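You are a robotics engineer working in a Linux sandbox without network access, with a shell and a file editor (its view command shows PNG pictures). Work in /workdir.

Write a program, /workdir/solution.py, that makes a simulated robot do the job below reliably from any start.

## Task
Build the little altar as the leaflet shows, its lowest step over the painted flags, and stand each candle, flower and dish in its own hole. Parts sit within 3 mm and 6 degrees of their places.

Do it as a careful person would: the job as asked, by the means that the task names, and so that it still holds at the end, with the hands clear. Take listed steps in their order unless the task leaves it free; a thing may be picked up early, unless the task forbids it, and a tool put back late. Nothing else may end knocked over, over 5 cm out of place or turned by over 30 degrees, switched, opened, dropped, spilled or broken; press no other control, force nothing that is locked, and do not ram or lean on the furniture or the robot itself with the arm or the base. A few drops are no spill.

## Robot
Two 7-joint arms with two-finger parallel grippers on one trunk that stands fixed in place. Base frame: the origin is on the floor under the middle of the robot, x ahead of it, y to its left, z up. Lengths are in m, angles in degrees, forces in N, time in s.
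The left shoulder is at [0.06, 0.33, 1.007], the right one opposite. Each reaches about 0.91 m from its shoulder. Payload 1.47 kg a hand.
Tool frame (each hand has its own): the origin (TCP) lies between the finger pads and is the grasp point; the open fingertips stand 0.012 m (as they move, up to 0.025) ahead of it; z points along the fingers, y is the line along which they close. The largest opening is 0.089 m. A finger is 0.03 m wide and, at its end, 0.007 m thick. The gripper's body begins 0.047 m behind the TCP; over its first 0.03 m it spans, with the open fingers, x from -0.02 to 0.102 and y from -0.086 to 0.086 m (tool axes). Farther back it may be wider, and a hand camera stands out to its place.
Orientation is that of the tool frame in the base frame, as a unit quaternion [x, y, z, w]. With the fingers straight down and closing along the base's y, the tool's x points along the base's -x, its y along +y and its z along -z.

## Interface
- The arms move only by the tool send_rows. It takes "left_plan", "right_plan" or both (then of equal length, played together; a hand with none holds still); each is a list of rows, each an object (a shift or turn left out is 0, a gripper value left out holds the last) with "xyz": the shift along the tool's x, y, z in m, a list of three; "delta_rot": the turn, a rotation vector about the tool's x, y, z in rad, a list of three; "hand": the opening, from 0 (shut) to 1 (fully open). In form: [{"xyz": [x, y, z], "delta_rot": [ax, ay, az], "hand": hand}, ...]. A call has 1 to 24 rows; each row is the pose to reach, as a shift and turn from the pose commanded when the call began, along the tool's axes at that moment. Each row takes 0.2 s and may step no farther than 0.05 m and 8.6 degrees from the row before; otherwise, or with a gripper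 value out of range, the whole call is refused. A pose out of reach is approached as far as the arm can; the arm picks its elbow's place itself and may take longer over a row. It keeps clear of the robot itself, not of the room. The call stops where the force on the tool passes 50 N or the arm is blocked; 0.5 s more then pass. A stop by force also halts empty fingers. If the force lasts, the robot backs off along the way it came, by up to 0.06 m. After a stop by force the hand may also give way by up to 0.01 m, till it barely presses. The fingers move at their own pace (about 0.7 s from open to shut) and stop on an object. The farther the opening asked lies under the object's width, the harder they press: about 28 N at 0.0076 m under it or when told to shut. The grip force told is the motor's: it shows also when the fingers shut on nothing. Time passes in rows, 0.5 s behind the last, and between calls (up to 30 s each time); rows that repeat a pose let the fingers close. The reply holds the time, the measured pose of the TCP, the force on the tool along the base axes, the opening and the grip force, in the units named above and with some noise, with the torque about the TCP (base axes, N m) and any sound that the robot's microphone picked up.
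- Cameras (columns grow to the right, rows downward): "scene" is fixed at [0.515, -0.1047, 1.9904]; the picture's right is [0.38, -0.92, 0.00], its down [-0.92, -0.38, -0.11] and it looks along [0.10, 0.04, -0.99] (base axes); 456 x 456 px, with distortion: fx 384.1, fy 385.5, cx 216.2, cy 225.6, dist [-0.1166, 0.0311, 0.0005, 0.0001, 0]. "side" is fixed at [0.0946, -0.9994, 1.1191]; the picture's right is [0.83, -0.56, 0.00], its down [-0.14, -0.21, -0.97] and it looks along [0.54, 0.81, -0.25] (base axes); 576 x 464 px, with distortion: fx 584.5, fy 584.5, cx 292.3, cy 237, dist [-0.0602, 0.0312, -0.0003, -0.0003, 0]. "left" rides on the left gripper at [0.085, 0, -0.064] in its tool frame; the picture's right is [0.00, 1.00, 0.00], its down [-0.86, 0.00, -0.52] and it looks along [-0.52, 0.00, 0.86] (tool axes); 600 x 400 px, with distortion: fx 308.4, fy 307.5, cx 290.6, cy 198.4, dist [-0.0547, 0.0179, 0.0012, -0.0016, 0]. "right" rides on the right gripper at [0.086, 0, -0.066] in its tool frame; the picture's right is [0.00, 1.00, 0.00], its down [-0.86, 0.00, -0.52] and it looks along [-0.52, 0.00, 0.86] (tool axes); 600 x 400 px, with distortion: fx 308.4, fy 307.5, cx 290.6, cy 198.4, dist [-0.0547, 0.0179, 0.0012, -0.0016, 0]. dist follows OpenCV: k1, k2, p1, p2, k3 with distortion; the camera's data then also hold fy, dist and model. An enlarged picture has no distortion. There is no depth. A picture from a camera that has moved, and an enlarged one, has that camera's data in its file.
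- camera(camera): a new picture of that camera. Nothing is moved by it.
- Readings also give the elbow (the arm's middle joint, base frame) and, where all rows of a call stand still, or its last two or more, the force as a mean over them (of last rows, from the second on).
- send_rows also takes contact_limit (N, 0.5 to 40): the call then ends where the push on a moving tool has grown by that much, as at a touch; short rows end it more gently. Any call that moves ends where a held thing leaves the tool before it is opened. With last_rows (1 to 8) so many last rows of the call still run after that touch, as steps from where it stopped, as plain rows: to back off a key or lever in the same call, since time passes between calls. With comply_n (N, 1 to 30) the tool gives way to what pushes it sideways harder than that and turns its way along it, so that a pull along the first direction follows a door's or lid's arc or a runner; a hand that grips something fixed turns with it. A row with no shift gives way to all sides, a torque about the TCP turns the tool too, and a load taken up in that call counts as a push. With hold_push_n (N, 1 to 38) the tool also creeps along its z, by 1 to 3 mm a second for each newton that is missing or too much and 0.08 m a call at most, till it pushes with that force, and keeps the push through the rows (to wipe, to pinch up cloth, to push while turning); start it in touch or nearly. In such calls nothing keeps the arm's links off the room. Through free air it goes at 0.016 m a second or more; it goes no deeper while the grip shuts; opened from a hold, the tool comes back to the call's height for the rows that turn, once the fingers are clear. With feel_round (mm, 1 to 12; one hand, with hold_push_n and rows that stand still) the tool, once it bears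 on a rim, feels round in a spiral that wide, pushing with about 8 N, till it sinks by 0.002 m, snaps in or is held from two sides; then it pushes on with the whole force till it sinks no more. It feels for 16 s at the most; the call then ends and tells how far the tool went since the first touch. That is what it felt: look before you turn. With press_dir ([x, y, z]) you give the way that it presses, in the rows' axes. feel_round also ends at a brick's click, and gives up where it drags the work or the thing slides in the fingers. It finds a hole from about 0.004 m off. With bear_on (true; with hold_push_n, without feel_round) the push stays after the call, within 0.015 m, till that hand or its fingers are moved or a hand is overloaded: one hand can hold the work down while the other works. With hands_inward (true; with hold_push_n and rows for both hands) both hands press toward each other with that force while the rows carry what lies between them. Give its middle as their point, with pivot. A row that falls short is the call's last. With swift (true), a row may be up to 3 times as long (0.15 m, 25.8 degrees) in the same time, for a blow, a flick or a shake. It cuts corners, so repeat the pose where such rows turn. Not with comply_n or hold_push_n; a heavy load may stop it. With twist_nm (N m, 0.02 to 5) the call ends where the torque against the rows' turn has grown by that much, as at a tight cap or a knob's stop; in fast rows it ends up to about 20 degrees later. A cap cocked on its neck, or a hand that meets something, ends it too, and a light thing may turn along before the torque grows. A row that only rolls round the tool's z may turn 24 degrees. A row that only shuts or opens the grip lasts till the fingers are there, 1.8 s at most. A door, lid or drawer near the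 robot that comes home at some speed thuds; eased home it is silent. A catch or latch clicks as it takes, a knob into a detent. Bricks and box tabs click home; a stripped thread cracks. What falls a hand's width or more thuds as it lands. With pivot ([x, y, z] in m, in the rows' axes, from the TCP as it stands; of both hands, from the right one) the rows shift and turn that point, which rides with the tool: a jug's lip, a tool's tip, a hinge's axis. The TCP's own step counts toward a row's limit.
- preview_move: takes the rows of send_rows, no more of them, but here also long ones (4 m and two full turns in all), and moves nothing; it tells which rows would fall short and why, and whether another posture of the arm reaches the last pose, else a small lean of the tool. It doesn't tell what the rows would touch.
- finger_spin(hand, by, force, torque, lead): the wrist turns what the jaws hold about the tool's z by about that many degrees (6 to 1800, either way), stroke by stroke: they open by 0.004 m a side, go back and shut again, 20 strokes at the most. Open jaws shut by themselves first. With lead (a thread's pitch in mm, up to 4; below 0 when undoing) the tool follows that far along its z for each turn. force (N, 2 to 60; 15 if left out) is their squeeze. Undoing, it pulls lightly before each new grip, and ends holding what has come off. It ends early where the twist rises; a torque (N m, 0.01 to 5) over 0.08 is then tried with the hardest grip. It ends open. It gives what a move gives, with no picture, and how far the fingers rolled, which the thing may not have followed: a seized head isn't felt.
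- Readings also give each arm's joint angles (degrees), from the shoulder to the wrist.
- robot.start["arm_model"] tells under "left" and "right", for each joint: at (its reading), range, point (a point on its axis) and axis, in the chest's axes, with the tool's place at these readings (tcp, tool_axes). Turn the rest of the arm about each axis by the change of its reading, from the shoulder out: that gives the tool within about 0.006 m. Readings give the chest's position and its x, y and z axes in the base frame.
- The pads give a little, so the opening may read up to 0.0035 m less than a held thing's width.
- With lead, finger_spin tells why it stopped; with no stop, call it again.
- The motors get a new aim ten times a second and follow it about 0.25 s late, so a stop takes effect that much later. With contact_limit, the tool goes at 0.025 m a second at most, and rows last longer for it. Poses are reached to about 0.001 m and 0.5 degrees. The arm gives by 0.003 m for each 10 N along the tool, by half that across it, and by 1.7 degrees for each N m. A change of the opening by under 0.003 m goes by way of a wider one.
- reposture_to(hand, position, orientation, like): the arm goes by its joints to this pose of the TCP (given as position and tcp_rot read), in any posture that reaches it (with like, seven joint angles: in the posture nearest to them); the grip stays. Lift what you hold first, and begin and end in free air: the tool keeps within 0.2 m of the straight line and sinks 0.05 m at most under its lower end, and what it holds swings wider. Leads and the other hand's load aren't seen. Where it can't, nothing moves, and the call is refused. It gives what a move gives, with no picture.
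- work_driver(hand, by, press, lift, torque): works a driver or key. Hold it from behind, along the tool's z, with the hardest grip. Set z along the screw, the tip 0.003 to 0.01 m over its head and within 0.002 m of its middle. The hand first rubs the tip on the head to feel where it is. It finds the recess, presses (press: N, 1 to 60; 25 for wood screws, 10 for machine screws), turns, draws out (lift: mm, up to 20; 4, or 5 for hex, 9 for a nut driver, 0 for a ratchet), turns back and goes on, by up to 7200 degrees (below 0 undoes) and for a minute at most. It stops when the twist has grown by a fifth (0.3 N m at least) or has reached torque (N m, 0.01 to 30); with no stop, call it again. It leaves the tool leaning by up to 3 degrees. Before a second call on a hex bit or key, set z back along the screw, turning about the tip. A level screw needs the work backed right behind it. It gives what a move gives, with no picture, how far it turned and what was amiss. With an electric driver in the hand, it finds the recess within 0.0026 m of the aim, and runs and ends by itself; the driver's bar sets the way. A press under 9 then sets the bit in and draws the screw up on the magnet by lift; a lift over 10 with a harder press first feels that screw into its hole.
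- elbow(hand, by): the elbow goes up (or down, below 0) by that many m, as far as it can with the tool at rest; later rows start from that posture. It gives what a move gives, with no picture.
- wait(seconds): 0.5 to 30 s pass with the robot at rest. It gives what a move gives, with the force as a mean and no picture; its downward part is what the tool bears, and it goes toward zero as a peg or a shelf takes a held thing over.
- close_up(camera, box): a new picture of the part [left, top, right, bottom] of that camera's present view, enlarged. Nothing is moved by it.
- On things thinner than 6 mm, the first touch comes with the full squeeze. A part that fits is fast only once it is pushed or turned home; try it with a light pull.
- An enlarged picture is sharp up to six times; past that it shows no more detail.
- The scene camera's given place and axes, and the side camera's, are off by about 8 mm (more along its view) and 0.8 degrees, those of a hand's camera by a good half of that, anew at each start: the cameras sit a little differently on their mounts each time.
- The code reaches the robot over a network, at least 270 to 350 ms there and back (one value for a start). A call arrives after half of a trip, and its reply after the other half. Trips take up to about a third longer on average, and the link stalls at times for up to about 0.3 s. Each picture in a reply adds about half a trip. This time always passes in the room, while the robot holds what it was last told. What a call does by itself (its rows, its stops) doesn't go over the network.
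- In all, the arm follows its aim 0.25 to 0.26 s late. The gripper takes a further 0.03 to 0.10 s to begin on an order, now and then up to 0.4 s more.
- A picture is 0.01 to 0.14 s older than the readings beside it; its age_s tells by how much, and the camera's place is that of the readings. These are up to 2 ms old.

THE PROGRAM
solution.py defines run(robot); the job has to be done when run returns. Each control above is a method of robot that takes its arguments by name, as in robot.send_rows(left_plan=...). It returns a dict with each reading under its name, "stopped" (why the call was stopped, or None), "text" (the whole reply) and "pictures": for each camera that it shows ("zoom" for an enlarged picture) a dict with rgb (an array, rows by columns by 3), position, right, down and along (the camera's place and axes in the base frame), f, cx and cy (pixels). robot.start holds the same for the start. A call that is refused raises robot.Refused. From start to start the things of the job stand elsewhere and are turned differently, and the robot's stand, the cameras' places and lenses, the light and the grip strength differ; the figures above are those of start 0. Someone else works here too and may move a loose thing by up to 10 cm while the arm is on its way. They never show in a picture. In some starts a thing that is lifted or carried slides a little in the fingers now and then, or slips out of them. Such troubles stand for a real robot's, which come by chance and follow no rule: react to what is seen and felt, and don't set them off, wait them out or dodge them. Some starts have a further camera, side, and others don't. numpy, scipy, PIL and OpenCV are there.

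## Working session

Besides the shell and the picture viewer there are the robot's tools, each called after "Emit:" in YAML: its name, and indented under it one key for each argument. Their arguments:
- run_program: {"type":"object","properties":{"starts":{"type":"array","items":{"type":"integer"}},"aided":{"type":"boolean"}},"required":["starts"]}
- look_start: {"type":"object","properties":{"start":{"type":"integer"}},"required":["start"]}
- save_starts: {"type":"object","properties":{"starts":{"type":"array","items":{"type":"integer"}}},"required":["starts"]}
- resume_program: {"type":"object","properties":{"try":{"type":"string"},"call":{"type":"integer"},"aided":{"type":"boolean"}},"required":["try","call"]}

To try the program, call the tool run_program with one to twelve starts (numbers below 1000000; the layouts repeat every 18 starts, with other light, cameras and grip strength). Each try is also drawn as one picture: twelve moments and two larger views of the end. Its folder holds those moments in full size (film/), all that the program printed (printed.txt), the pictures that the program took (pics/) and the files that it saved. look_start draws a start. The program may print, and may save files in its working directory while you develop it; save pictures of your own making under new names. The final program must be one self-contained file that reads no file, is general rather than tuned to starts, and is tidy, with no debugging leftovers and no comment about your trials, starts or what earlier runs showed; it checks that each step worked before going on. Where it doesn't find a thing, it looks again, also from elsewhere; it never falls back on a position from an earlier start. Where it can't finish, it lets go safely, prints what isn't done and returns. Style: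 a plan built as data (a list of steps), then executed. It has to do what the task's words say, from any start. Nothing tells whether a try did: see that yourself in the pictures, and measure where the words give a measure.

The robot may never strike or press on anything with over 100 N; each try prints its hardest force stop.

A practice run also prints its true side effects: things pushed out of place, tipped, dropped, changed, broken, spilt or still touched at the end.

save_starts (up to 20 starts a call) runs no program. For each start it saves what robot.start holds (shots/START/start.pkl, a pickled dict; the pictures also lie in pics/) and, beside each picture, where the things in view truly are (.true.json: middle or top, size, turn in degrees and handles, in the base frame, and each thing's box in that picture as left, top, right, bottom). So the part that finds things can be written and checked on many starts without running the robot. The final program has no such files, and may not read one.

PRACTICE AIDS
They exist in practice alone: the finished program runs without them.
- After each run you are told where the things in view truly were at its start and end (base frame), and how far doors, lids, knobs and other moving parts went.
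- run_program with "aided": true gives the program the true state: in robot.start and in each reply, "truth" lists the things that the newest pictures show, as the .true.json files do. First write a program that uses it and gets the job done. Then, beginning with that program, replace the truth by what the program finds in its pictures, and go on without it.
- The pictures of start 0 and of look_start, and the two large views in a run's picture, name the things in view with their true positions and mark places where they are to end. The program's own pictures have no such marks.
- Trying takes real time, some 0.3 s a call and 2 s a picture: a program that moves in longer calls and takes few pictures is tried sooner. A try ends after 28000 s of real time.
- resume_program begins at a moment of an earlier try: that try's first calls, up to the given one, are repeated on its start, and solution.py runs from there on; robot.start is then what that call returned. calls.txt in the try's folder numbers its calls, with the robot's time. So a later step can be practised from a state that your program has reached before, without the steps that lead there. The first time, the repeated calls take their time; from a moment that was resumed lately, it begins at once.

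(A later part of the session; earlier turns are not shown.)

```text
right t 20.8 at [0.6918, -0.3071, 0.9784] err mm [-1.8439  0.5403 -0.6391] deg [ 0.08 -0.15  0.4 ] F [-0.4, -0.2, -0.1] w 0.0887 q [-59.8, 39.7, 68.6, 98.3, -12.6, 45.7, -50.6] 
right t 24.9 at [0.7112, -0.2318, 0.9901] err mm [-2.0474 -0.0958 -0.3018] deg [-0.24 -0.12  0.1 ] F [-0.1, 0.7, -0.7] w 0.0887 q [-20.9, 53.0, 57.0, 51.9, -30.4, 89.3, -79.4] 
right t 31.1 at [0.6981, -0.2554, 0.9925] err mm [-0.4978 -0.3859  0.305 ] deg [-0.11  0.09 -0.1 ] F [0.5, 0.0, -0.2] w 0.0887 q [-13.6, 22.3, 31.4, 93.9, -41.1, 54.3, 70.0] 
right t 35.3 at [0.4192, -0.4216, 1.0498] err mm [-0.8 -1.6 -0.2] deg [0.22 0.33 0.13] F [-0.1, 0.4, -0.2] w 0.0887 q [-26.5, -29.7, 8.4, 133.3, 8.3, 66.6, -21.4] 
left t 38.6 at [0.6838, 0.1648, 1.0395] err mm [ 1.8711  4.8    -1.0099] deg [-0.03  0.1   0.11] F [0.6, -0.8, 0.1] w 0.0885 q [-1.2, 12.8, 19.7, 101.3, -21.1, 38.2, 30.2] 
left t 43.1 at [0.606, 0.1828, 0.9494] err mm [-0.9844  2.8723 -2.7455] deg [-0.06  0.06 -0.07] F [-0.3, 0.2, -0.3] w 0.0885 q [-1.3, 6.2, 10.9, 122.2, -133.5, 0.4, 132.3] 
left t 48.2 at [0.693, 0.1987, 0.9786] err mm [-0.6439  1.0597 -0.4391] deg [-0.1  -0.05 -0.14] F [-0.3, 0.2, -0.4] w 0.0885 q [-54.5, 58.5, 84.8, 96.9, -47.6, 50.7, -21.0] 
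left t 52.2 at [0.7132, 0.1239, 0.9912] err mm [-0.0474  2.1958  0.7982] deg [-0.    0.14  0.03] F [0.7, 0.9, -1.1] w 0.0885 q [-4.6, 64.1, 71.0, 33.2, -48.6, 98.0, -70.7] 
left t 58.3 at [0.6988, 0.1461, 0.9933] err mm [0.2022 1.0859 1.105 ] deg [-0.03  0.16  0.07] F [1.6, -0.7, 0.3] w 0.0885 q [-14.0, 37.2, 53.7, 81.3, -58.9, 71.5, 84.0] 
left t 62.9 at [0.4212, 0.4171, 1.0507] err mm [ 1.2 -2.9  0.7] deg [-0.34  0.44 -0.03] F [-0.6, 0.7, 0.1] w 0.0885 q [-44.9, -32.2, 23.2, 132.7, 17.9, 68.7, -29.3]

start 9: the program ran to its end; ended at 62 s after 37 calls; force stops 0; side effects: none; picture: runs/009_start9/film.png
truly, at the start (base frame, m): altar base middle [0.79, -0.072, 0.751], turned -94.0 degrees; stepped side middle [0.845, -0.272, 0.8], turned -90.0 degrees; stepped side middle [0.845, -0.328, 0.8], turned -90.0 degrees; altar step middle [0.685, 0.164, 0.754], turned -2.0 degrees; altar step middle [0.737, 0.369, 0.756], turned 1.0 degrees; altar step middle [0.702, 0.254, 0.756], turned -4.0 degrees; wooden cross middle [0.695, -0.32, 0.799], turned -90.0 degrees; arch post middle [0.645, -0.27, 0.791], turned -90.0 degrees; potted marigold middle [0.695, -0.27, 0.772], turned -90.0 degrees; altar candle middle [0.645, -0.32, 0.773], turned -90.0 degrees; altar candle middle [0.595, -0.32, 0.773], turned -90.0 degrees; gourd bowl middle [0.601, 0.089, 0.753], turned -76.0 degrees; arch post middle [0.645, -0.37, 0.791], turned -90.0 degrees; potted marigold middle [0.695, -0.37, 0.772], turned -90.0 degrees; altar candle middle [0.595, -0.27, 0.773], turned -90.0 degrees; altar candle middle [0.595, -0.37, 0.773], turned -90.0 degrees
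truly, at the end (base frame, m): altar base middle [0.79, -0.072, 0.751], turned -94.0 degrees; stepped side middle [0.845, -0.272, 0.8], turned -90.0 degrees; stepped side middle [0.845, -0.328, 0.8], turned -90.0 degrees; altar step middle [0.685, 0.164, 0.754], turned -2.0 degrees; altar step middle [0.737, 0.369, 0.756], turned 1.0 degrees; altar step middle [0.702, 0.254, 0.756], turned -4.0 degrees; wooden cross middle [0.695, -0.32, 0.799], turned -90.0 degrees; arch post middle [0.645, -0.27, 0.791], turned -90.0 degrees; potted marigold middle [0.695, -0.27, 0.772], turned -90.0 degrees; altar candle middle [0.645, -0.32, 0.773], turned -90.0 degrees; altar candle middle [0.595, -0.32, 0.773], turned -90.0 degrees; gourd bowl middle [0.601, 0.089, 0.753], turned -76.0 degrees; arch post middle [0.645, -0.37, 0.791], turned -90.0 degrees; potted marigold middle [0.695, -0.37, 0.772], turned -90.0 degrees; altar candle middle [0.595, -0.27, 0.773], turned -90.0 degrees; altar candle middle [0.595, -0.37, 0.773], turned -90.0 degrees
jump left t 3.6 [-16. -29.   0. 133.   3.  66. -17.] [-13.8, -29.2, -1.5, 133.2, 2.3, 66.3, -15.8] [-0.4 -0.3  0.5] 
jump right t 7.2 [-16. -29.   0. 133.   3.  66. -16.] [-15.0, -29.0, -0.6, 133.0, 2.7, 66.5, -16.1] [-0.3 -0.2  0. ] 
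right t 11.1 at [0.6799, -0.2695, 1.0436] err mm [-2.0289  0.5     3.0901] deg [-0.08  0.21 -0.14] F [-1.0, -0.7, -0.1] w 0.089 q [-6.6, 7.2, 13.5, 108.1, -8.9, 34.1, 12.3] 
right t 15.1 at [0.6056, -0.2905, 0.9538] err mm [-1.3844 -0.5723  1.6545] deg [ 0.22 -0.06 -0.23] F [-0.7, 0.7, 0.7] w 0.089 q [-77.6, 11.0, 83.8, 146.4, 10.7, -19.7, -21.3] 
right t 19.1 at [0.6932, -0.3088, 0.9789] err mm [-0.4439 -1.1597 -0.1391] deg [ 0.26 -0.28 -0.03] F [0.3, -0.3, -0.3] w 0.089 q [-59.1, 39.6, 67.8, 97.4, -11.8, 46.4, -51.6] 
right t 23.3 at [0.7135, -0.2316, 0.99] err mm [ 0.2526  0.1042 -0.4018] deg [ 0.02 -0.19  0.06] F [-0.5, 0.3, 0.3] w 0.089 q [-19.4, 53.6, 56.0, 49.6, -30.3, 90.4, -80.0] 
right t 29.5 at [0.6989, -0.2549, 0.9926] err mm [0.3022 0.1141 0.405 ] deg [-0.1   0.31  0.16] F [-1.0, -0.4, -0.2] w 0.089 q [-11.1, 21.8, 28.2, 94.1, -39.8, 53.4, 69.6] 
right t 33.8 at [0.4212, -0.4175, 1.0492] err mm [ 1.2  2.5 -0.8] deg [ 0.25  0.21 -0.21] F [0.6, 0.9, -0.7] w 0.089 q [-25.8, -29.4, 8.4, 133.2, 8.2, 66.5, -20.9] 
left t 37.2 at [0.6814, 0.1604, 1.0417] err mm [-0.5289  0.4     1.1901] deg [-0.14  0.1   0.08] F [-0.4, 0.3, -0.1] w 0.0889 q [-1.0, 12.5, 20.0, 101.3, -21.2, 38.6, 30.6] 
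left t 41.6 at [0.606, 0.1808, 0.9519] err mm [-0.9844  0.8723 -0.2455] deg [0.1  0.14 0.14] F [0.1, 0.3, 0.3] w 0.0889 q [0.2, 5.9, 9.4, 122.4, -131.5, 0.4, 130.3] 
left t 46.9 at [0.6951, 0.1983, 0.98] err mm [1.4561 0.6597 0.9609] deg [0.06 0.22 0.23] F [-0.8, -0.2, 0.2] w 0.0889 q [-54.2, 58.4, 84.5, 96.5, -47.2, 50.4, -21.7] 
left t 50.9 at [0.7133, 0.121, 0.9895] err mm [ 0.0526 -0.7042 -0.9018] deg [-0.    0.14  0.03] F [0.3, -0.5, -0.5] w 0.0889 q [-4.4, 64.2, 70.7, 33.4, -48.3, 97.6, -70.5] 
left t 56.9 at [0.6993, 0.1453, 0.9921] err mm [ 0.7022  0.2859 -0.095 ] deg [ 0.05  0.04 -0.14] F [0.0, -0.2, -0.1] w 0.0889 q [-12.7, 36.8, 51.9, 81.0, -57.8, 71.1, 83.9] 
left t 61.5 at [0.4198, 0.4186, 1.0479] err mm [-0.2 -1.4 -2.1] deg [0.08 0.44 0.35] F [0.6, 0.8, 0.4] w 0.0889 q [-118.3, 58.8, 130.7, 130.1, -45.2, 86.0, 25.7]

start 12: the program ran to its end; ended at 63 s after 37 calls; force stops 0; side effects: none; picture: runs/009_start12/film.png
truly, at the start (base frame, m): altar base middle [0.79, -0.064, 0.751], turned -95.0 degrees; stepped side middle [0.845, -0.272, 0.8], turned -90.0 degrees; stepped side middle [0.845, -0.328, 0.8], turned -90.0 degrees; altar step middle [0.741, 0.164, 0.756], turned 2.0 degrees; altar step middle [0.666, 0.378, 0.756], turned -6.0 degrees; altar step middle [0.698, 0.281, 0.756], turned 3.0 degrees; wooden cross middle [0.695, -0.32, 0.799], turned -90.0 degrees; arch post middle [0.645, -0.27, 0.791], turned -90.0 degrees; potted marigold middle [0.695, -0.27, 0.772], turned -90.0 degrees; altar candle middle [0.645, -0.32, 0.773], turned -90.0 degrees; altar candle middle [0.595, -0.32, 0.773], turned -90.0 degrees; gourd bowl middle [0.608, 0.044, 0.753], turned -84.0 degrees; arch post middle [0.645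, -0.37, 0.791], turned -90.0 degrees; potted marigold middle [0.695, -0.37, 0.772], turned -90.0 degrees; altar candle middle [0.595, -0.27, 0.773], turned -90.0 degrees; altar candle middle [0.595, -0.37, 0.773], turned -90.0 degrees
truly, at the end (base frame, m): altar base middle [0.79, -0.064, 0.751], turned -95.0 degrees; stepped side middle [0.845, -0.272, 0.8], turned -90.0 degrees; stepped side middle [0.845, -0.328, 0.8], turned -90.0 degrees; altar step middle [0.741, 0.164, 0.756], turned 2.0 degrees; altar step middle [0.666, 0.378, 0.756], turned -6.0 degrees; altar step middle [0.698, 0.281, 0.756], turned 3.0 degrees; wooden cross middle [0.695, -0.32, 0.799], turned -90.0 degrees; arch post middle [0.645, -0.27, 0.791], turned -90.0 degrees; potted marigold middle [0.695, -0.27, 0.772], turned -90.0 degrees; altar candle middle [0.645, -0.32, 0.773], turned -90.0 degrees; altar candle middle [0.595, -0.32, 0.773], turned -90.0 degrees; gourd bowl middle [0.608, 0.044, 0.753], turned -84.0 degrees; arch post middle [0.645, -0.37, 0.791], turned -90.0 degrees; potted marigold middle [0.695, -0.37, 0.772], turned -90.0 degrees; altar candle middle [0.595, -0.27, 0.773], turned -90.0 degrees; altar candle middle [0.595, -0.37, 0.773], turned -90.0 degrees
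jump left t 3.4 [-16. -29.   0. 133.   3.  66. -17.] [-13.4, -29.0, -1.7, 133.1, 1.9, 66.3, -15.4] [ 0.  -0.1  0. ] 
jump right t 7.3 [-16. -29.   0. 133.   3.  66. -17.] [-14.7, -29.0, -0.6, 133.2, 2.4, 66.3, -16.1] [ 0.1  0.5 -0.4] 
right t 11.8 at [0.6818, -0.2696, 1.0404] err mm [-0.1289  0.4    -0.1099] deg [0.05 0.1  0.25] F [-0.6, -0.6, -0.2] w 0.0885 q [-6.7, 7.7, 13.5, 107.9, -8.9, 33.9, 12.5] 
right t 16.9 at [0.6065, -0.2906, 0.9549] err mm [-0.4844 -0.6723  2.7545] deg [0.17 0.07 0.12] F [1.2, -0.4, 0.0] w 0.0885 q [-77.5, 10.9, 83.6, 146.3, 10.2, -19.8, -20.5] 
right t 21.0 at [0.6961, -0.3071, 0.9792] err mm [2.4561 0.5403 0.1609] deg [ 0.03 -0.01 -0.15] F [-0.2, 0.4, 0.7] w 0.0885 q [-58.8, 40.0, 67.9, 97.2, -12.4, 46.0, -51.3] 
right t 25.2 at [0.7125, -0.2299, 0.9887] err mm [-0.7474  1.8042 -1.7018] deg [ 0.25  0.08 -0.01] F [0.6, 0.7, 0.3] w 0.0885 q [-19.4, 53.9, 56.2, 49.5, -30.3, 90.5, -79.9] 
right t 31.2 at [0.6996, -0.2564, 0.9912] err mm [ 1.0022 -1.3859 -0.995 ] deg [0.22 0.09 0.09] F [0.3, -0.2, -1.0] w 0.0885 q [-13.0, 22.1, 30.2, 94.3, -40.5, 53.3, 69.7] 
right t 35.5 at [0.4208, -0.4206, 1.0495] err mm [ 0.8 -0.6 -0.5] deg [0.23 0.44 0.02] F [0.4, -0.3, -0.5] w 0.0885 q [-27.8, -29.6, 9.6, 133.3, 9.1, 66.4, -21.9] 
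left t 38.3 at [0.6827, 0.1604, 1.0408] err mm [0.7711 0.4    0.2901] deg [ 0.22 -0.15  0.06] F [-0.2, -0.7, -0.7] w 0.089 q [-0.5, 12.9, 19.5, 100.9, -21.5, 39.0, 31.0] 
left t 42.2 at [0.605, 0.182, 0.9534] err mm [-1.9844  2.0723  1.2545] deg [-0.22 -0.09 -0.03] F [0.7, -0.1, 0.1] w 0.089 q [0.4, 5.7, 8.8, 122.2, -131.6, -0.4, 130.5] 
left t 47.5 at [0.6929, 0.1989, 0.9779] err mm [-0.7439  1.2597 -1.1391] deg [-0.03 -0.12 -0.01] F [-0.2, 0.4, -0.7] w 0.089 q [-54.6, 58.1, 84.3, 97.1, -47.1, 50.2, -21.4] 
left t 51.7 at [0.7119, 0.1212, 0.9889] err mm [-1.3474 -0.5042 -1.5018] deg [-0.19 -0.01  0.18] F [-0.1, -0.1, -0.7] w 0.089 q [-4.9, 64.3, 71.8, 34.1, -49.2, 97.8, -70.2] 
left t 57.7 at [0.698, 0.1453, 0.9932] err mm [-0.5978  0.2859  1.005 ] deg [ 0.09 -0.07 -0.13] F [0.3, 0.2, -0.1] w 0.089 q [-13.0, 36.8, 52.4, 81.1, -57.8, 71.4, 83.9] 
left t 62.5 at [0.4211, 0.4177, 1.049] err mm [ 1.1 -2.3 -1. ] deg [ 0.12  0.21 -0.1 ] F [-0.1, 0.1, 0.9] w 0.089 q [-121.0, 55.5, 131.2, 130.0, -42.6, 83.7, 24.0]

start 17: the program ran to its end; ended at 63 s after 37 calls; force stops 0; side effects: none; picture: runs/009_start17/film.png
truly, at the start (base frame, m): altar base middle [0.791, -0.053, 0.751], turned -115.0 degrees; stepped side middle [0.845, -0.272, 0.8], turned -90.0 degrees; stepped side middle [0.845, -0.328, 0.8], turned -90.0 degrees; altar step middle [0.701, 0.171, 0.756], turned 2.0 degrees; altar step middle [0.722, 0.371, 0.756], turned -1.0 degrees; altar step middle [0.701, 0.258, 0.756], turned 1.0 degrees; wooden cross middle [0.695, -0.32, 0.799], turned -90.0 degrees; arch post middle [0.645, -0.27, 0.791], turned -90.0 degrees; potted marigold middle [0.695, -0.27, 0.772], turned -90.0 degrees; altar candle middle [0.645, -0.32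, 0.773], turned -90.0 degrees; altar candle middle [0.595, -0.32, 0.773], turned -90.0 degrees; gourd bowl middle [0.59, 0.083, 0.753], turned -86.0 degrees; arch post middle [0.645, -0.37, 0.791], turned -90.0 degrees; potted marigold middle [0.695, -0.37, 0.772], turned -90.0 degrees; altar candle middle [0.595, -0.27, 0.773], turned -90.0 degrees; altar candle middle [0.595, -0.37, 0.773], turned -90.0 degrees
truly, at the end (base frame, m): altar base middle [0.791, -0.053, 0.751], turned -115.0 degrees; stepped side middle [0.845, -0.272, 0.8], turned -90.0 degrees; stepped side middle [0.845, -0.328, 0.8], turned -90.0 degrees; altar step middle [0.701, 0.171, 0.756], turned 2.0 degrees; altar step middle [0.722, 0.371, 0.756], turned -1.0 degrees; altar step middle [0.701, 0.258, 0.756], turned 1.0 degrees; wooden cross middle [0.695, -0.32, 0.799], turned -90.0 degrees; arch post middle [0.645, -0.27, 0.791], turned -90.0 degrees; potted marigold middle [0.695, -0.27, 0.772], turned -90.0 degrees; altar candle middle [0.645, -0.32, 0.773], turned -90.0 degrees; altar candle middle [0.595, -0.32, 0.773], turned -90.0 degrees; gourd bowl middle [0.59, 0.083, 0.753], turned -86.0 degrees; arch post middle [0.645, -0.37, 0.791], turned -90.0 degrees; potted marigold middle [0.695, -0.37, 0.772], turned -90.0 degrees; altar candle middle [0.595, -0.27, 0.773], turned -90.0 degrees; altar candle middle [0.595, -0.37, 0.773], turned -90.0 degrees
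jump left t 3.5 [-16. -29.   0. 133.   3.  66. -17.] [-14.6, -29.3, -0.8, 133.4, 2.4, 66.0, -16.1] [-0.6  0.5 -0.5] 
jump right t 7.4 [-16. -29.   0. 133.   3.  66. -17.] [-14.6, -29.1, -0.9, 133.1, 2.6, 66.4, -16.1] [-0.8 -0.4  0.4] 
right t 11.3 at [0.6826, -0.2698, 1.041] err mm [0.6711 0.2    0.4901] deg [ 0.11 -0.4   0.03] F [0.2, -0.4, 0.5] w 0.0887 q [-6.4, 8.1, 13.2, 107.1, -8.7, 34.8, 12.0] 
right t 15.6 at [0.6077, -0.2891, 0.9527] err mm [0.7156 0.8277 0.5545] deg [ 0.18 -0.21 -0.12] F [0.1, -0.3, 0.4] w 0.0887 q [-73.2, 9.1, 77.2, 146.2, 1.9, -19.6, -12.6] 
right t 19.8 at [0.6941, -0.308, 0.9791] err mm [ 0.4561 -0.3597  0.0609] deg [-0.05  0.11 -0.07] F [0.6, 0.5, 0.0] w 0.0887 q [-60.7, 42.2, 70.8, 97.6, -16.3, 46.3, -48.9] 
right t 24.7 at [0.7128, -0.2325, 0.9906] err mm [-0.4474 -0.7958  0.1982] deg [-0.07  0.05 -0.04] F [0.3, 0.9, -0.5] w 0.0887 q [-20.6, 54.3, 58.7, 50.0, -32.3, 90.7, -79.2] 
right t 30.9 at [0.6983, -0.2566, 0.9924] err mm [-0.2978 -1.5859  0.205 ] deg [-0.08  0.03  0.24] F [0.5, -0.5, -1.2] w 0.0887 q [-14.8, 22.5, 32.6, 94.0, -41.6, 54.3, 70.4] 
right t 35.3 at [0.4204, -0.4196, 1.0509] err mm [0.4 0.4 0.9] deg [ 0.25  0.21 -0.21] F [0.5, -0.7, 0.0] w 0.0887 q [-29.5, -29.8, 11.1, 133.0, 9.8, 67.0, -22.8] 
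left t 37.9 at [0.6826, 0.1596, 1.0401] err mm [ 0.6711 -0.4    -0.4099] deg [-0.14 -0.26  0.08] F [-0.3, 0.3, 0.8] w 0.0888 q [-1.5, 13.1, 20.7, 100.8, -21.5, 39.0, 30.8] 
left t 41.8 at [0.606, 0.18, 0.9515] err mm [-0.9844  0.0723 -0.6455] deg [-0.39 -0.17 -0.24] F [0.9, 0.9, 0.2] w 0.0888 q [-0.3, 6.1, 9.8, 122.0, -131.7, -0.2, 130.8] 
left t 47.3 at [0.6936, 0.1966, 0.9795] err mm [-0.0439 -1.0403  0.4609] deg [0.15 0.06 0.1 ] F [-0.9, -1.1, 0.1] w 0.0888 q [-54.3, 57.8, 84.2, 97.0, -46.9, 49.9, -21.4] 
left t 51.4 at [0.7138, 0.1233, 0.9917] err mm [0.5526 1.5958 1.2982] deg [ 0.19  0.13 -0.27] F [-0.5, 0.9, 1.2] w 0.0888 q [-4.0, 64.0, 70.2, 32.5, -48.2, 98.0, -70.6] 
left t 57.6 at [0.6988, 0.1455, 0.9921] err mm [ 0.2022  0.4859 -0.095 ] deg [-0.33 -0.07  0.03] F [0.8, -0.4, 0.0] w 0.0888 q [-13.4, 36.6, 52.4, 81.6, -57.8, 70.6, 83.9] 
left t 62.5 at [0.4198, 0.4199, 1.0503] err mm [-0.2 -0.1  0.3] deg [-0.21  0.21 -0.25] F [0.5, -0.2, 0.0] w 0.0888 q [-45.1, -32.2, 23.1, 132.7, 17.6, 68.8, -29.3]

start 21: the program ran to its end; ended at 63 s after 37 calls; force stops 0; side effects: none; picture: runs/009_start21/film.png
truly, at the start (base frame, m): altar base middle [0.79, -0.061, 0.751], turned -92.0 degrees; stepped side middle [0.845, -0.272, 0.8], turned -90.0 degrees; stepped side middle [0.845, -0.328, 0.8], turned -90.0 degrees; altar step middle [0.737, 0.144, 0.756], turned -1.0 degrees; altar step middle [0.703, 0.343, 0.756], turned 1.0 degrees; altar step middle [0.706, 0.246, 0.756], turned 1.0 degrees; wooden cross middle [0.695, -0.32, 0.799], turned -90.0 degrees; arch post middle [0.645, -0.27, 0.791], turned -90.0 degrees; potted marigold middle [0.695, -0.27, 0.772], turned -90.0 degrees; altar candle middle [0.645, -0.32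, 0.773], turned -90.0 degrees; altar candle middle [0.595, -0.32, 0.773], turned -90.0 degrees; gourd bowl middle [0.64, 0.061, 0.753], turned -90.0 degrees; arch post middle [0.645, -0.37, 0.791], turned -90.0 degrees; potted marigold middle [0.695, -0.37, 0.772], turned -90.0 degrees; altar candle middle [0.595, -0.27, 0.773], turned -90.0 degrees; altar candle middle [0.595, -0.37, 0.773], turned -90.0 degrees
truly, at the end (base frame, m): altar base middle [0.79, -0.061, 0.751], turned -92.0 degrees; stepped side middle [0.845, -0.272, 0.8], turned -90.0 degrees; stepped side middle [0.845, -0.328, 0.8], turned -90.0 degrees; altar step middle [0.737, 0.144, 0.756], turned -1.0 degrees; altar step middle [0.703, 0.343, 0.756], turned 1.0 degrees; altar step middle [0.706, 0.246, 0.756], turned 1.0 degrees; wooden cross middle [0.695, -0.32, 0.799], turned -90.0 degrees; arch post middle [0.645, -0.27, 0.791], turned -90.0 degrees; potted marigold middle [0.695, -0.27, 0.772], turned -90.0 degrees; altar candle middle [0.645, -0.32, 0.773], turned -90.0 degrees; altar candle middle [0.595, -0.32, 0.773], turned -90.0 degrees; gourd bowl middle [0.64, 0.061, 0.753], turned -90.0 degrees; arch post middle [0.645, -0.37, 0.791], turned -90.0 degrees; potted marigold middle [0.695, -0.37, 0.772], turned -90.0 degrees; altar candle middle [0.595, -0.27, 0.773], turned -90.0 degrees; altar candle middle [0.595, -0.37, 0.773], turned -90.0 degrees
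jump left t 3.6 [-16. -29.   0. 133.   3.  66. -17.] [-15.6, -29.0, 0.0, 133.1, 3.0, 66.4, -16.4] [0.1 0.2 0.1] 
jump right t 7.7 [-16. -29.   0. 133.   3.  66. -16.] [-14.8, -29.0, -0.6, 133.2, 2.5, 66.2, -16.3] [ 0.2  0.  -0.2] 
right t 11.4 at [0.6816, -0.2701, 1.0411] err mm [-0.3289 -0.1     0.5901] deg [-0.14 -0.15  0.08] F [-0.2, -0.1, 0.3] w 0.0888 q [-6.5, 7.7, 13.3, 107.7, -9.1, 34.3, 12.5] 
right t 15.7 at [0.6069, -0.2899, 0.9522] err mm [-0.0844  0.0277  0.0545] deg [ 0.07 -0.09  0.08] F [-0.1, 0.3, 0.2] w 0.0888 q [-74.8, 10.8, 80.9, 146.3, 9.6, -20.1, -19.9] 
right t 19.8 at [0.6925, -0.3086, 0.9777] err mm [-1.1439 -0.9597 -1.3391] deg [ 0.37  0.05 -0.05] F [-0.2, -0.8, -0.4] w 0.0888 q [-60.0, 40.3, 68.8, 97.9, -12.8, 46.1, -51.1] 
right t 23.9 at [0.7129, -0.2324, 0.99] err mm [-0.3474 -0.6958 -0.4018] deg [ 0.12 -0.09 -0.18] F [0.6, -0.5, 0.5] w 0.0888 q [-19.7, 53.9, 56.7, 49.6, -30.7, 90.6, -80.0] 
right t 30.2 at [0.6989, -0.255, 0.9925] err mm [0.3022 0.0141 0.305 ] deg [ 0.28  0.2  -0.  ] F [1.0, 0.1, -0.8] w 0.0888 q [-13.9, 22.2, 31.5, 94.3, -41.2, 53.5, 70.1] 
right t 34.6 at [0.4208, -0.4204, 1.0497] err mm [ 0.8 -0.4 -0.3] deg [0.22 0.21 0.13] F [0.1, -0.9, 0.2] w 0.0888 q [-26.4, -29.3, 8.6, 133.0, 8.3, 66.6, -21.2] 
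left t 37.3 at [0.683, 0.1587, 1.0403] err mm [ 1.0711 -1.3    -0.2099] deg [-0.08 -0.15 -0.14] F [0.9, 0.4, 0.2] w 0.089 q [-2.5, 13.3, 21.9, 100.6, -22.1, 39.2, 31.5] 
left t 41.2 at [0.6081, 0.179, 0.9517] err mm [ 1.1156 -0.9277 -0.4455] deg [0.15 0.14 0.04] F [0.4, 0.5, 0.9] w 0.089 q [-0.8, 6.3, 10.7, 122.1, -130.7, 0.8, 129.6] 
left t 46.7 at [0.6935, 0.1972, 0.9786] err mm [-0.1439 -0.4403 -0.4391] deg [-0.13 -0.2   0.12] F [-0.3, -0.5, 0.0] w 0.089 q [-54.2, 58.6, 84.8, 96.7, -47.8, 50.9, -21.1] 
left t 51.7 at [0.7141, 0.1226, 0.9908] err mm [0.8526 0.8958 0.3982] deg [ 0.16 -0.03 -0.11] F [0.2, 0.3, -1.1] w 0.089 q [-4.0, 64.3, 70.8, 32.4, -48.8, 98.1, -70.7] 
left t 57.9 at [0.6993, 0.1462, 0.9923] err mm [0.7022 1.1859 0.105 ] deg [-0.02 -0.23 -0.01] F [0.0, 0.3, -0.3] w 0.089 q [-13.9, 37.6, 53.9, 80.8, -58.9, 71.9, 84.0] 
left t 62.6 at [0.4193, 0.4202, 1.0509] err mm [-0.7  0.2  0.9] deg [ 0.01  0.33 -0.11] F [0.8, 0.1, -0.6] w 0.089 q [-121.5, 55.8, 131.5, 130.0, -42.4, 83.9, 23.5]

start 33: the program ran to its end; ended at 61 s after 37 calls; force stops 0; side effects: none; picture: runs/009_start33/film.png
truly, at the start (base frame, m): altar base middle [0.789, -0.062, 0.751], turned -70.0 degrees; stepped side middle [0.845, -0.272, 0.8], turned -90.0 degrees; stepped side middle [0.845, -0.328, 0.8], turned -90.0 degrees; altar step middle [0.741, 0.161, 0.756], turned 1.0 degrees; altar step middle [0.74, 0.393, 0.754], turned -1.0 degrees; altar step middle [0.758, 0.268, 0.756], turned 0.0 degrees; wooden cross middle [0.695, -0.32, 0.799], turned -90.0 degrees; arch post middle [0.645, -0.27, 0.791], turned -90.0 degrees; potted marigold middle [0.695, -0.27, 0.772], turned -90.0 degrees; altar candle middle [0.645, -0.32, 0.773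], turned -90.0 degrees; altar candle middle [0.595, -0.32, 0.773], turned -90.0 degrees; gourd bowl middle [0.585, 0.071, 0.753], turned -76.0 degrees; arch post middle [0.645, -0.37, 0.791], turned -90.0 degrees; potted marigold middle [0.695, -0.37, 0.772], turned -90.0 degrees; altar candle middle [0.595, -0.27, 0.773], turned -90.0 degrees; altar candle middle [0.595, -0.37, 0.773], turned -90.0 degrees
truly, at the end (base frame, m): altar base middle [0.789, -0.062, 0.751], turned -70.0 degrees; stepped side middle [0.845, -0.272, 0.8], turned -90.0 degrees; stepped side middle [0.845, -0.328, 0.8], turned -90.0 degrees; altar step middle [0.741, 0.161, 0.756], turned 1.0 degrees; altar step middle [0.74, 0.393, 0.754], turned -1.0 degrees; altar step middle [0.758, 0.268, 0.756], turned 0.0 degrees; wooden cross middle [0.695, -0.32, 0.799], turned -90.0 degrees; arch post middle [0.645, -0.27, 0.791], turned -90.0 degrees; potted marigold middle [0.695, -0.27, 0.772], turned -90.0 degrees; altar candle middle [0.645, -0.32, 0.773], turned -90.0 degrees; altar candle middle [0.595, -0.32, 0.773], turned -90.0 degrees; gourd bowl middle [0.585, 0.071, 0.753], turned -76.0 degrees; arch post middle [0.645, -0.37, 0.791], turned -90.0 degrees; potted marigold middle [0.695, -0.37, 0.772], turned -90.0 degrees; altar candle middle [0.595, -0.27, 0.773], turned -90.0 degrees; altar candle middle [0.595, -0.37, 0.773], turned -90.0 degrees
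jump left t 3.5 [-16. -29.   0. 133.   3.  66. -17.] [-15.1, -29.2, -0.5, 133.4, 2.8, 66.1, -16.6] [-0.3  0.1 -0.3] 
jump right t 7.4 [-16. -29.   0. 133.   3.  66. -17.] [-14.7, -29.1, -0.8, 133.1, 2.5, 66.3, -16.4] [-0.2 -0.3  0.3] 
right t 11.0 at [0.6821, -0.2698, 1.0433] err mm [0.1711 0.2    2.7901] deg [ 0.08 -0.15  0.14] F [0.0, -0.2, 1.2] w 0.0886 q [-6.3, 7.8, 13.2, 107.2, -8.5, 34.8, 12.0] 
right t 15.0 at [0.6079, -0.2906, 0.9554] err mm [ 0.9156 -0.6723  3.2545] deg [ 0.08 -0.2   0.09] F [-0.5, 0.2, -0.2] w 0.0886 q [-76.8, 10.3, 82.4, 146.0, 8.1, -19.2, -18.4] 
right t 18.9 at [0.6948, -0.3101, 0.9801] err mm [ 1.1561 -2.4597  1.0609] deg [0.19 0.11 0.  ] F [0.8, -0.3, -0.7] w 0.0886 q [-59.4, 40.0, 68.1, 97.2, -12.2, 46.4, -51.6] 
right t 23.0 at [0.7119, -0.2311, 0.9902] err mm [-1.3474  0.6042 -0.2018] deg [0.07 0.07 0.14] F [0.1, 1.0, -0.3] w 0.0886 q [-20.0, 53.5, 56.5, 50.3, -30.2, 90.2, -79.7] 
right t 28.9 at [0.699, -0.255, 0.9928] err mm [0.4022 0.0141 0.605 ] deg [-0.01 -0.23  0.11] F [0.0, 0.4, -0.9] w 0.0886 q [-13.0, 22.4, 30.6, 93.6, -40.4, 54.3, 69.6] 
right t 33.0 at [0.4182, -0.4206, 1.0493] err mm [-1.8 -0.6 -0.7] deg [-0.11  0.44 -0.01] F [0.2, 0.2, -1.3] w 0.0886 q [-27.5, -30.2, 9.4, 133.8, 8.8, 66.3, -21.9] 
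left t 35.6 at [0.6821, 0.1609, 1.0417] err mm [0.1711 0.9    1.1901] deg [ 0.06 -0.15 -0.22] F [1.0, -0.2, 0.3] w 0.089 q [-2.2, 13.0, 21.4, 100.7, -21.8, 39.3, 31.3] 
left t 39.4 at [0.6063, 0.1815, 0.9536] err mm [-0.6844  1.5723  1.4545] deg [-0.06  0.03 -0.33] F [0.8, -0.1, 1.2] w 0.089 q [-1.6, 5.8, 10.9, 122.3, -130.7, 0.0, 129.7] 
left t 44.6 at [0.6934, 0.1975, 0.9788] err mm [-0.2439 -0.1403 -0.2391] deg [-0.07  0.08 -0.07] F [-0.5, -0.1, 0.1] w 0.089 q [-54.5, 58.5, 84.7, 97.0, -47.6, 50.4, -21.0] 
left t 49.3 at [0.7135, 0.1233, 0.9907] err mm [0.2526 1.5958 0.2982] deg [-0.01 -0.02  0.03] F [0.2, -0.4, 0.2] w 0.089 q [-3.7, 64.3, 70.5, 32.0, -48.7, 98.4, -71.0] 
left t 56.0 at [0.6986, 0.1447, 0.9921] err mm [ 0.0022 -0.3141 -0.095 ] deg [-0.15 -0.13 -0.08] F [-0.7, -1.0, -0.3] w 0.089 q [-13.0, 36.7, 52.2, 81.2, -57.8, 70.9, 83.9] 
left t 60.9 at [0.42, 0.4169, 1.0459] err mm [ 0.  -3.1 -4.1] deg [-0.11 -0.02 -0.01] F [0.1, 0.9, 0.5] w 0.089 q [-45.3, -32.3, 23.8, 133.2, 17.9, 68.4, -29.3]

start 52: the program ran to its end; ended at 62 s after 37 calls; force stops 0; side effects: none; picture: runs/009_start52/film.png
truly, at the start (base frame, m): altar base middle [0.807, -0.025, 0.751], turned -93.0 degrees; stepped side middle [0.845, -0.272, 0.8], turned -90.0 degrees; stepped side middle [0.845, -0.328, 0.8], turned -90.0 degrees; altar step middle [0.722, 0.175, 0.756], turned 0.0 degrees; altar step middle [0.773, 0.373, 0.756], turned -1.0 degrees; altar step middle [0.737, 0.285, 0.756], turned -2.0 degrees; wooden cross middle [0.695, -0.32, 0.799], turned -90.0 degrees; arch post middle [0.645, -0.27, 0.791], turned -90.0 degrees; potted marigold middle [0.695, -0.27, 0.772], turned -90.0 degrees; altar candle middle [0.645, -0.32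, 0.773], turned -90.0 degrees; altar candle middle [0.595, -0.32, 0.773], turned -90.0 degrees; gourd bowl middle [0.598, 0.091, 0.753], turned -119.0 degrees; arch post middle [0.645, -0.37, 0.791], turned -90.0 degrees; potted marigold middle [0.695, -0.37, 0.772], turned -90.0 degrees; altar candle middle [0.595, -0.27, 0.773], turned -90.0 degrees; altar candle middle [0.595, -0.37, 0.773], turned -90.0 degrees
truly, at the end (base frame, m): altar base middle [0.807, -0.025, 0.751], turned -93.0 degrees; stepped side middle [0.845, -0.272, 0.8], turned -90.0 degrees; stepped side middle [0.845, -0.328, 0.8], turned -90.0 degrees; altar step middle [0.722, 0.175, 0.756], turned 0.0 degrees; altar step middle [0.773, 0.373, 0.756], turned -1.0 degrees; altar step middle [0.737, 0.285, 0.756], turned -2.0 degrees; wooden cross middle [0.695, -0.32, 0.799], turned -90.0 degrees; arch post middle [0.645, -0.27, 0.791], turned -90.0 degrees; potted marigold middle [0.695, -0.27, 0.772], turned -90.0 degrees; altar candle middle [0.645, -0.32, 0.773], turned -90.0 degrees; altar candle middle [0.595, -0.32, 0.773], turned -90.0 degrees; gourd bowl middle [0.598, 0.091, 0.753], turned -119.0 degrees; arch post middle [0.645, -0.37, 0.791], turned -90.0 degrees; potted marigold middle [0.695, -0.37, 0.772], turned -90.0 degrees; altar candle middle [0.595, -0.27, 0.773], turned -90.0 degrees; altar candle middle [0.595, -0.37, 0.773], turned -90.0 degrees
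jump left t 3.4 [-16. -29.   0. 133.   3.  66. -16.] [-14.2, -29.1, -1.2, 133.2, 2.2, 66.2, -15.8] [-0.2  0.7  0.1] 
jump right t 7.0 [-16. -29.   0. 133.   3.  66. -17.] [-14.9, -29.1, -0.7, 133.3, 2.6, 66.1, -16.0] [ 0.  -0.5 -0.2] 
right t 10.5 at [0.6789, -0.2671, 1.0416] err mm [-3.0289  2.9     1.0901] deg [-0.11 -0.15 -0.03] F [0.2, -0.1, 0.2] w 0.0888 q [-6.4, 7.3, 13.5, 108.2, -9.3, 34.3, 12.8] 
right t 14.9 at [0.6029, -0.2886, 0.9526] err mm [-4.0844  1.3277  0.4545] deg [-0.13 -0.22 -0.01] F [0.6, -0.4, -0.7] w 0.0888 q [-62.1, 4.4, 60.8, 146.5, -18.8, -20.5, 7.6] 
right t 18.8 at [0.6941, -0.3074, 0.9792] err mm [0.4561 0.2403 0.1609] deg [0.19 0.11 0.  ] F [0.4, 0.5, 0.1] w 0.0888 q [-64.6, 56.6, 83.3, 95.8, -37.9, 53.0, -36.1] 
right t 22.9 at [0.7121, -0.2331, 0.9895] err mm [-1.1474 -1.3958 -0.9018] deg [0.07 0.07 0.14] F [0.3, 0.2, 0.1] w 0.0888 q [-23.4, 59.5, 71.5, 49.5, -43.6, 94.2, -75.6] 
right t 29.0 at [0.698, -0.2536, 0.9916] err mm [-0.5978  1.4141 -0.595 ] deg [-0.05  0.04  0.14] F [-1.0, -0.5, -0.1] w 0.0888 q [-27.5, 27.7, 50.3, 93.1, -51.5, 59.4, 75.2] 
right t 33.1 at [0.4191, -0.422, 1.0494] err mm [-0.9 -2.  -0.6] deg [0.1  0.44 0.12] F [0.0, 0.5, 0.0] w 0.0888 q [-45.7, -32.4, 23.3, 133.0, 17.9, 68.6, -29.9] 
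left t 36.5 at [0.6831, 0.1623, 1.038] err mm [ 1.1711  2.3    -2.5099] deg [ 0.03  0.1  -0.11] F [0.7, 0.8, 0.1] w 0.089 q [-1.2, 12.9, 20.1, 101.4, -21.7, 38.3, 31.0] 
left t 40.9 at [0.607, 0.1844, 0.9532] err mm [0.0156 4.4723 1.0545] deg [-0.08 -0.2  -0.09] F [0.3, 0.3, 0.1] w 0.089 q [0.3, 6.0, 8.6, 121.9, -131.7, -0.5, 130.4] 
left t 46.2 at [0.6945, 0.1989, 0.981] err mm [0.8561 1.2597 1.9609] deg [0.06 0.22 0.23] F [-0.2, 0.1, 0.1] w 0.089 q [-54.5, 58.1, 84.5, 96.7, -47.0, 50.3, -21.7] 
left t 50.3 at [0.7134, 0.1227, 0.9902] err mm [ 0.1526  0.9958 -0.2018] deg [0.09 0.21 0.04] F [0.1, -0.6, 0.5] w 0.089 q [-4.9, 64.0, 70.7, 33.9, -48.2, 97.5, -70.5] 
left t 57.0 at [0.698, 0.1454, 0.9914] err mm [-0.5978  0.3859 -0.795 ] deg [-0.11  0.12 -0.07] F [0.2, 0.3, -0.2] w 0.089 q [-13.8, 37.1, 53.5, 81.5, -58.8, 71.3, 84.4] 
left t 61.6 at [0.4234, 0.4173, 1.0494] err mm [ 3.4 -2.7 -0.6] deg [-0.11  0.44 -0.01] F [0.3, -0.4, -0.8] w 0.089 q [-44.9, -31.9, 23.6, 132.6, 17.7, 68.2, -28.9]

start 67: the program ran to its end; ended at 62 s after 37 calls; force stops 0; side effects: none; picture: runs/009_start67/film.png
truly, at the start (base frame, m): altar base middle [0.759, -0.037, 0.751], turned -90.0 degrees; stepped side middle [0.845, -0.272, 0.8], turned -90.0 degrees; stepped side middle [0.845, -0.328, 0.8], turned -90.0 degrees; altar step middle [0.702, 0.164, 0.756], turned 4.0 degrees; altar step middle [0.737, 0.391, 0.754], turned 5.0 degrees; altar step middle [0.701, 0.266, 0.756], turned 0.0 degrees; wooden cross middle [0.695, -0.32, 0.799], turned -90.0 degrees; arch post middle [0.645, -0.27, 0.791], turned -90.0 degrees; potted marigold middle [0.695, -0.27, 0.772], turned -90.0 degrees; altar candle middle [0.645, -0.32, 0.773], turned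 -90.0 degrees; altar candle middle [0.595, -0.32, 0.773], turned -90.0 degrees; gourd bowl middle [0.61, 0.059, 0.753], turned -83.0 degrees; arch post middle [0.645, -0.37, 0.791], turned -90.0 degrees; potted marigold middle [0.695, -0.37, 0.772], turned -90.0 degrees; altar candle middle [0.595, -0.27, 0.773], turned -90.0 degrees; altar candle middle [0.595, -0.37, 0.773], turned -90.0 degrees
truly, at the end (base frame, m): altar base middle [0.759, -0.037, 0.751], turned -90.0 degrees; stepped side middle [0.845, -0.272, 0.8], turned -90.0 degrees; stepped side middle [0.845, -0.328, 0.8], turned -90.0 degrees; altar step middle [0.702, 0.164, 0.756], turned 4.0 degrees; altar step middle [0.737, 0.391, 0.754], turned 5.0 degrees; altar step middle [0.701, 0.266, 0.756], turned 0.0 degrees; wooden cross middle [0.695, -0.32, 0.799], turned -90.0 degrees; arch post middle [0.645, -0.27, 0.791], turned -90.0 degrees; potted marigold middle [0.695, -0.27, 0.772], turned -90.0 degrees; altar candle middle [0.645, -0.32, 0.773], turned -90.0 degrees; altar candle middle [0.595, -0.32, 0.773], turned -90.0 degrees; gourd bowl middle [0.61, 0.059, 0.753], turned -83.0 degrees; arch post middle [0.645, -0.37, 0.791], turned -90.0 degrees; potted marigold middle [0.695, -0.37, 0.772], turned -90.0 degrees; altar candle middle [0.595, -0.27, 0.773], turned -90.0 degrees; altar candle middle [0.595, -0.37, 0.773], turned -90.0 degrees
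jump left t 3.6 [-16. -29.   0. 133.   3.  66. -17.] [-15.1, -29.0, -0.5, 133.1, 2.7, 66.3, -16.3] [-0.2  0.2  0. ] 
jump right t 7.1 [-16. -29.   0. 133.   3.  66. -16.] [-14.7, -28.9, -0.7, 133.0, 2.5, 66.4, -16.1] [ 0.  -0.3  0. ] 
right t 11.1 at [0.6795, -0.2702, 1.0412] err mm [-2.4289 -0.2     0.6901] deg [ 0.08 -0.26  0.14] F [0.7, -0.2, 0.3] w 0.0885 q [-6.6, 7.3, 13.4, 108.0, -8.6, 34.5, 12.0] 
right t 15.6 at [0.606, -0.2924, 0.9531] err mm [-0.9844 -2.4723  0.9545] deg [ 0.11  0.21 -0.05] F [0.3, 0.5, -0.4] w 0.0885 q [-77.1, 12.7, 84.7, 146.2, 16.5, -20.7, -27.1] 
right t 19.6 at [0.6937, -0.3079, 0.978] err mm [ 0.0561 -0.2597 -1.0391] deg [-0.01 -0.26 -0.  ] F [0.1, -0.2, -0.4] w 0.0885 q [-58.6, 38.6, 66.8, 97.9, -10.5, 45.6, -52.3] 
right t 23.9 at [0.7138, -0.2324, 0.9901] err mm [ 0.5526 -0.6958 -0.3018] deg [0.07 0.07 0.14] F [-0.1, -0.3, -0.2] w 0.0885 q [-19.1, 53.5, 55.1, 49.2, -29.4, 90.4, -80.2] 
right t 30.1 at [0.6982, -0.255, 0.9929] err mm [-0.3978  0.0141  0.705 ] deg [-0.22 -0.04  0.21] F [-0.2, 0.6, 0.1] w 0.0885 q [-12.5, 22.0, 30.0, 94.0, -40.4, 54.0, 69.8] 
right t 34.4 at [0.4203, -0.4217, 1.0509] err mm [ 0.3 -1.7  0.9] deg [0.22 0.21 0.13] F [0.3, 0.5, -0.6] w 0.0885 q [-25.3, -29.3, 7.5, 132.9, 7.7, 66.7, -20.8] 
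left t 37.0 at [0.6834, 0.1615, 1.04] err mm [ 1.4711  1.5    -0.5099] deg [ 0.39 -0.15 -0.13] F [-0.2, -0.1, 0.1] w 0.0889 q [-2.0, 13.1, 21.1, 100.8, -22.3, 39.1, 31.5] 
left t 40.8 at [0.6066, 0.179, 0.9514] err mm [-0.3844 -0.9277 -0.7455] deg [-0.32  0.07 -0.07] F [-0.4, -0.4, 0.2] w 0.0889 q [-0.3, 6.3, 10.0, 121.9, -132.1, 0.2, 131.1] 
left t 46.1 at [0.6953, 0.1972, 0.9793] err mm [ 1.6561 -0.4403  0.2609] deg [ 0.04  0.27 -0.04] F [0.2, -0.5, -0.4] w 0.0889 q [-54.2, 59.0, 84.8, 96.6, -48.1, 50.6, -21.0] 
left t 50.5 at [0.7131, 0.1226, 0.9908] err mm [-0.1474  0.8958  0.3982] deg [-0.19 -0.01  0.18] F [-0.6, 0.7, 0.1] w 0.0889 q [-3.5, 64.5, 70.8, 31.6, -49.0, 98.7, -71.1] 
left t 56.7 at [0.6983, 0.1449, 0.9918] err mm [-0.2978 -0.1141 -0.395 ] deg [-0.08 -0.11  0.09] F [-0.8, 0.4, -0.5] w 0.0889 q [-13.9, 37.5, 53.9, 81.1, -58.9, 71.7, 84.2] 
left t 61.3 at [0.4203, 0.4207, 1.0496] err mm [ 0.3  0.7 -0.4] deg [-0.24  0.55  0.09] F [0.3, -0.3, -0.6] w 0.0889 q [-121.3, 56.3, 131.2, 130.2, -42.9, 83.7, 23.5]
```

```bash
cd /workdir; ls runs; sed 's/err mm.*q \[/q [/' runs/009_start0/printed.txt | cut -c1-150
```

```text
002_start0
003_start0
004_start0
005_start0
006_start0
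007_start0
008_start0
009_start0
009_start12
009_start17
009_start2
009_start21
009_start33
009_start5
009_start52
009_start67
009_start9
jump left t 3.3 [-16. -29.   0. 133.   3.  66. -17.] [-13.9, -29.2, -1.3, 133.3, 2.2, 66.2, -15.9] [-0.3 -0.2  0.4] 
jump right t 7.2 [-16. -29.   0. 133.   3.  66. -17.] [-14.2, -29.1, -1.1, 133.2, 2.3, 66.3, -16.0] [-0.4  0.1  0. ] 
right t 10.8 at [0.6826, -0.2701, 1.0433] q [-6.0, 7.9, 12.8, 107.1, -8.7, 34.9, 12.2] 
right t 15.1 at [0.6046, -0.2924, 0.9529] q [-71.0, 6.3, 71.1, 146.6, -12.0, -20.0, 0.2] 
right t 19.2 at [0.6944, -0.3079, 0.9808] q [-63.5, 50.5, 78.4, 96.3, -29.0, 50.0, -41.3] 
right t 23.3 at [0.7128, -0.2309, 0.9909] q [-21.8, 57.4, 66.1, 48.9, -38.8, 92.9, -77.0] 
right t 29.2 at [0.6989, -0.2547, 0.9918] q [-22.9, 25.5, 43.6, 93.3, -47.5, 57.2, 73.2] 
right t 33.4 at [0.4191, -0.4215, 1.0497] q [-39.6, -31.2, 18.6, 133.1, 14.8, 67.8, -27.1] 
left t 36.0 at [0.6818, 0.1581, 1.0409] q [-0.9, 13.0, 20.3, 100.8, -21.6, 39.1, 31.3] 
left t 39.7 at [0.605, 0.1801, 0.9514] q [0.4, 5.7, 9.4, 122.7, -131.4, 0.7, 130.5] 
left t 45.1 at [0.6934, 0.1983, 0.9785] q [-54.5, 58.2, 84.4, 97.0, -47.2, 50.1, -21.3] 
left t 49.8 at [0.7147, 0.1218, 0.991] q [-2.9, 64.5, 70.0, 30.8, -48.5, 98.5, -71.2] 
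left t 56.5 at [0.6987, 0.1459, 0.9924] q [-12.8, 36.1, 51.5, 81.7, -57.4, 70.3, 83.9] 
left t 61.1 at [0.421, 0.4196, 1.0471] q [-44.9, -32.0, 23.2, 133.0, 17.5, 68.1, -29.3] 
```

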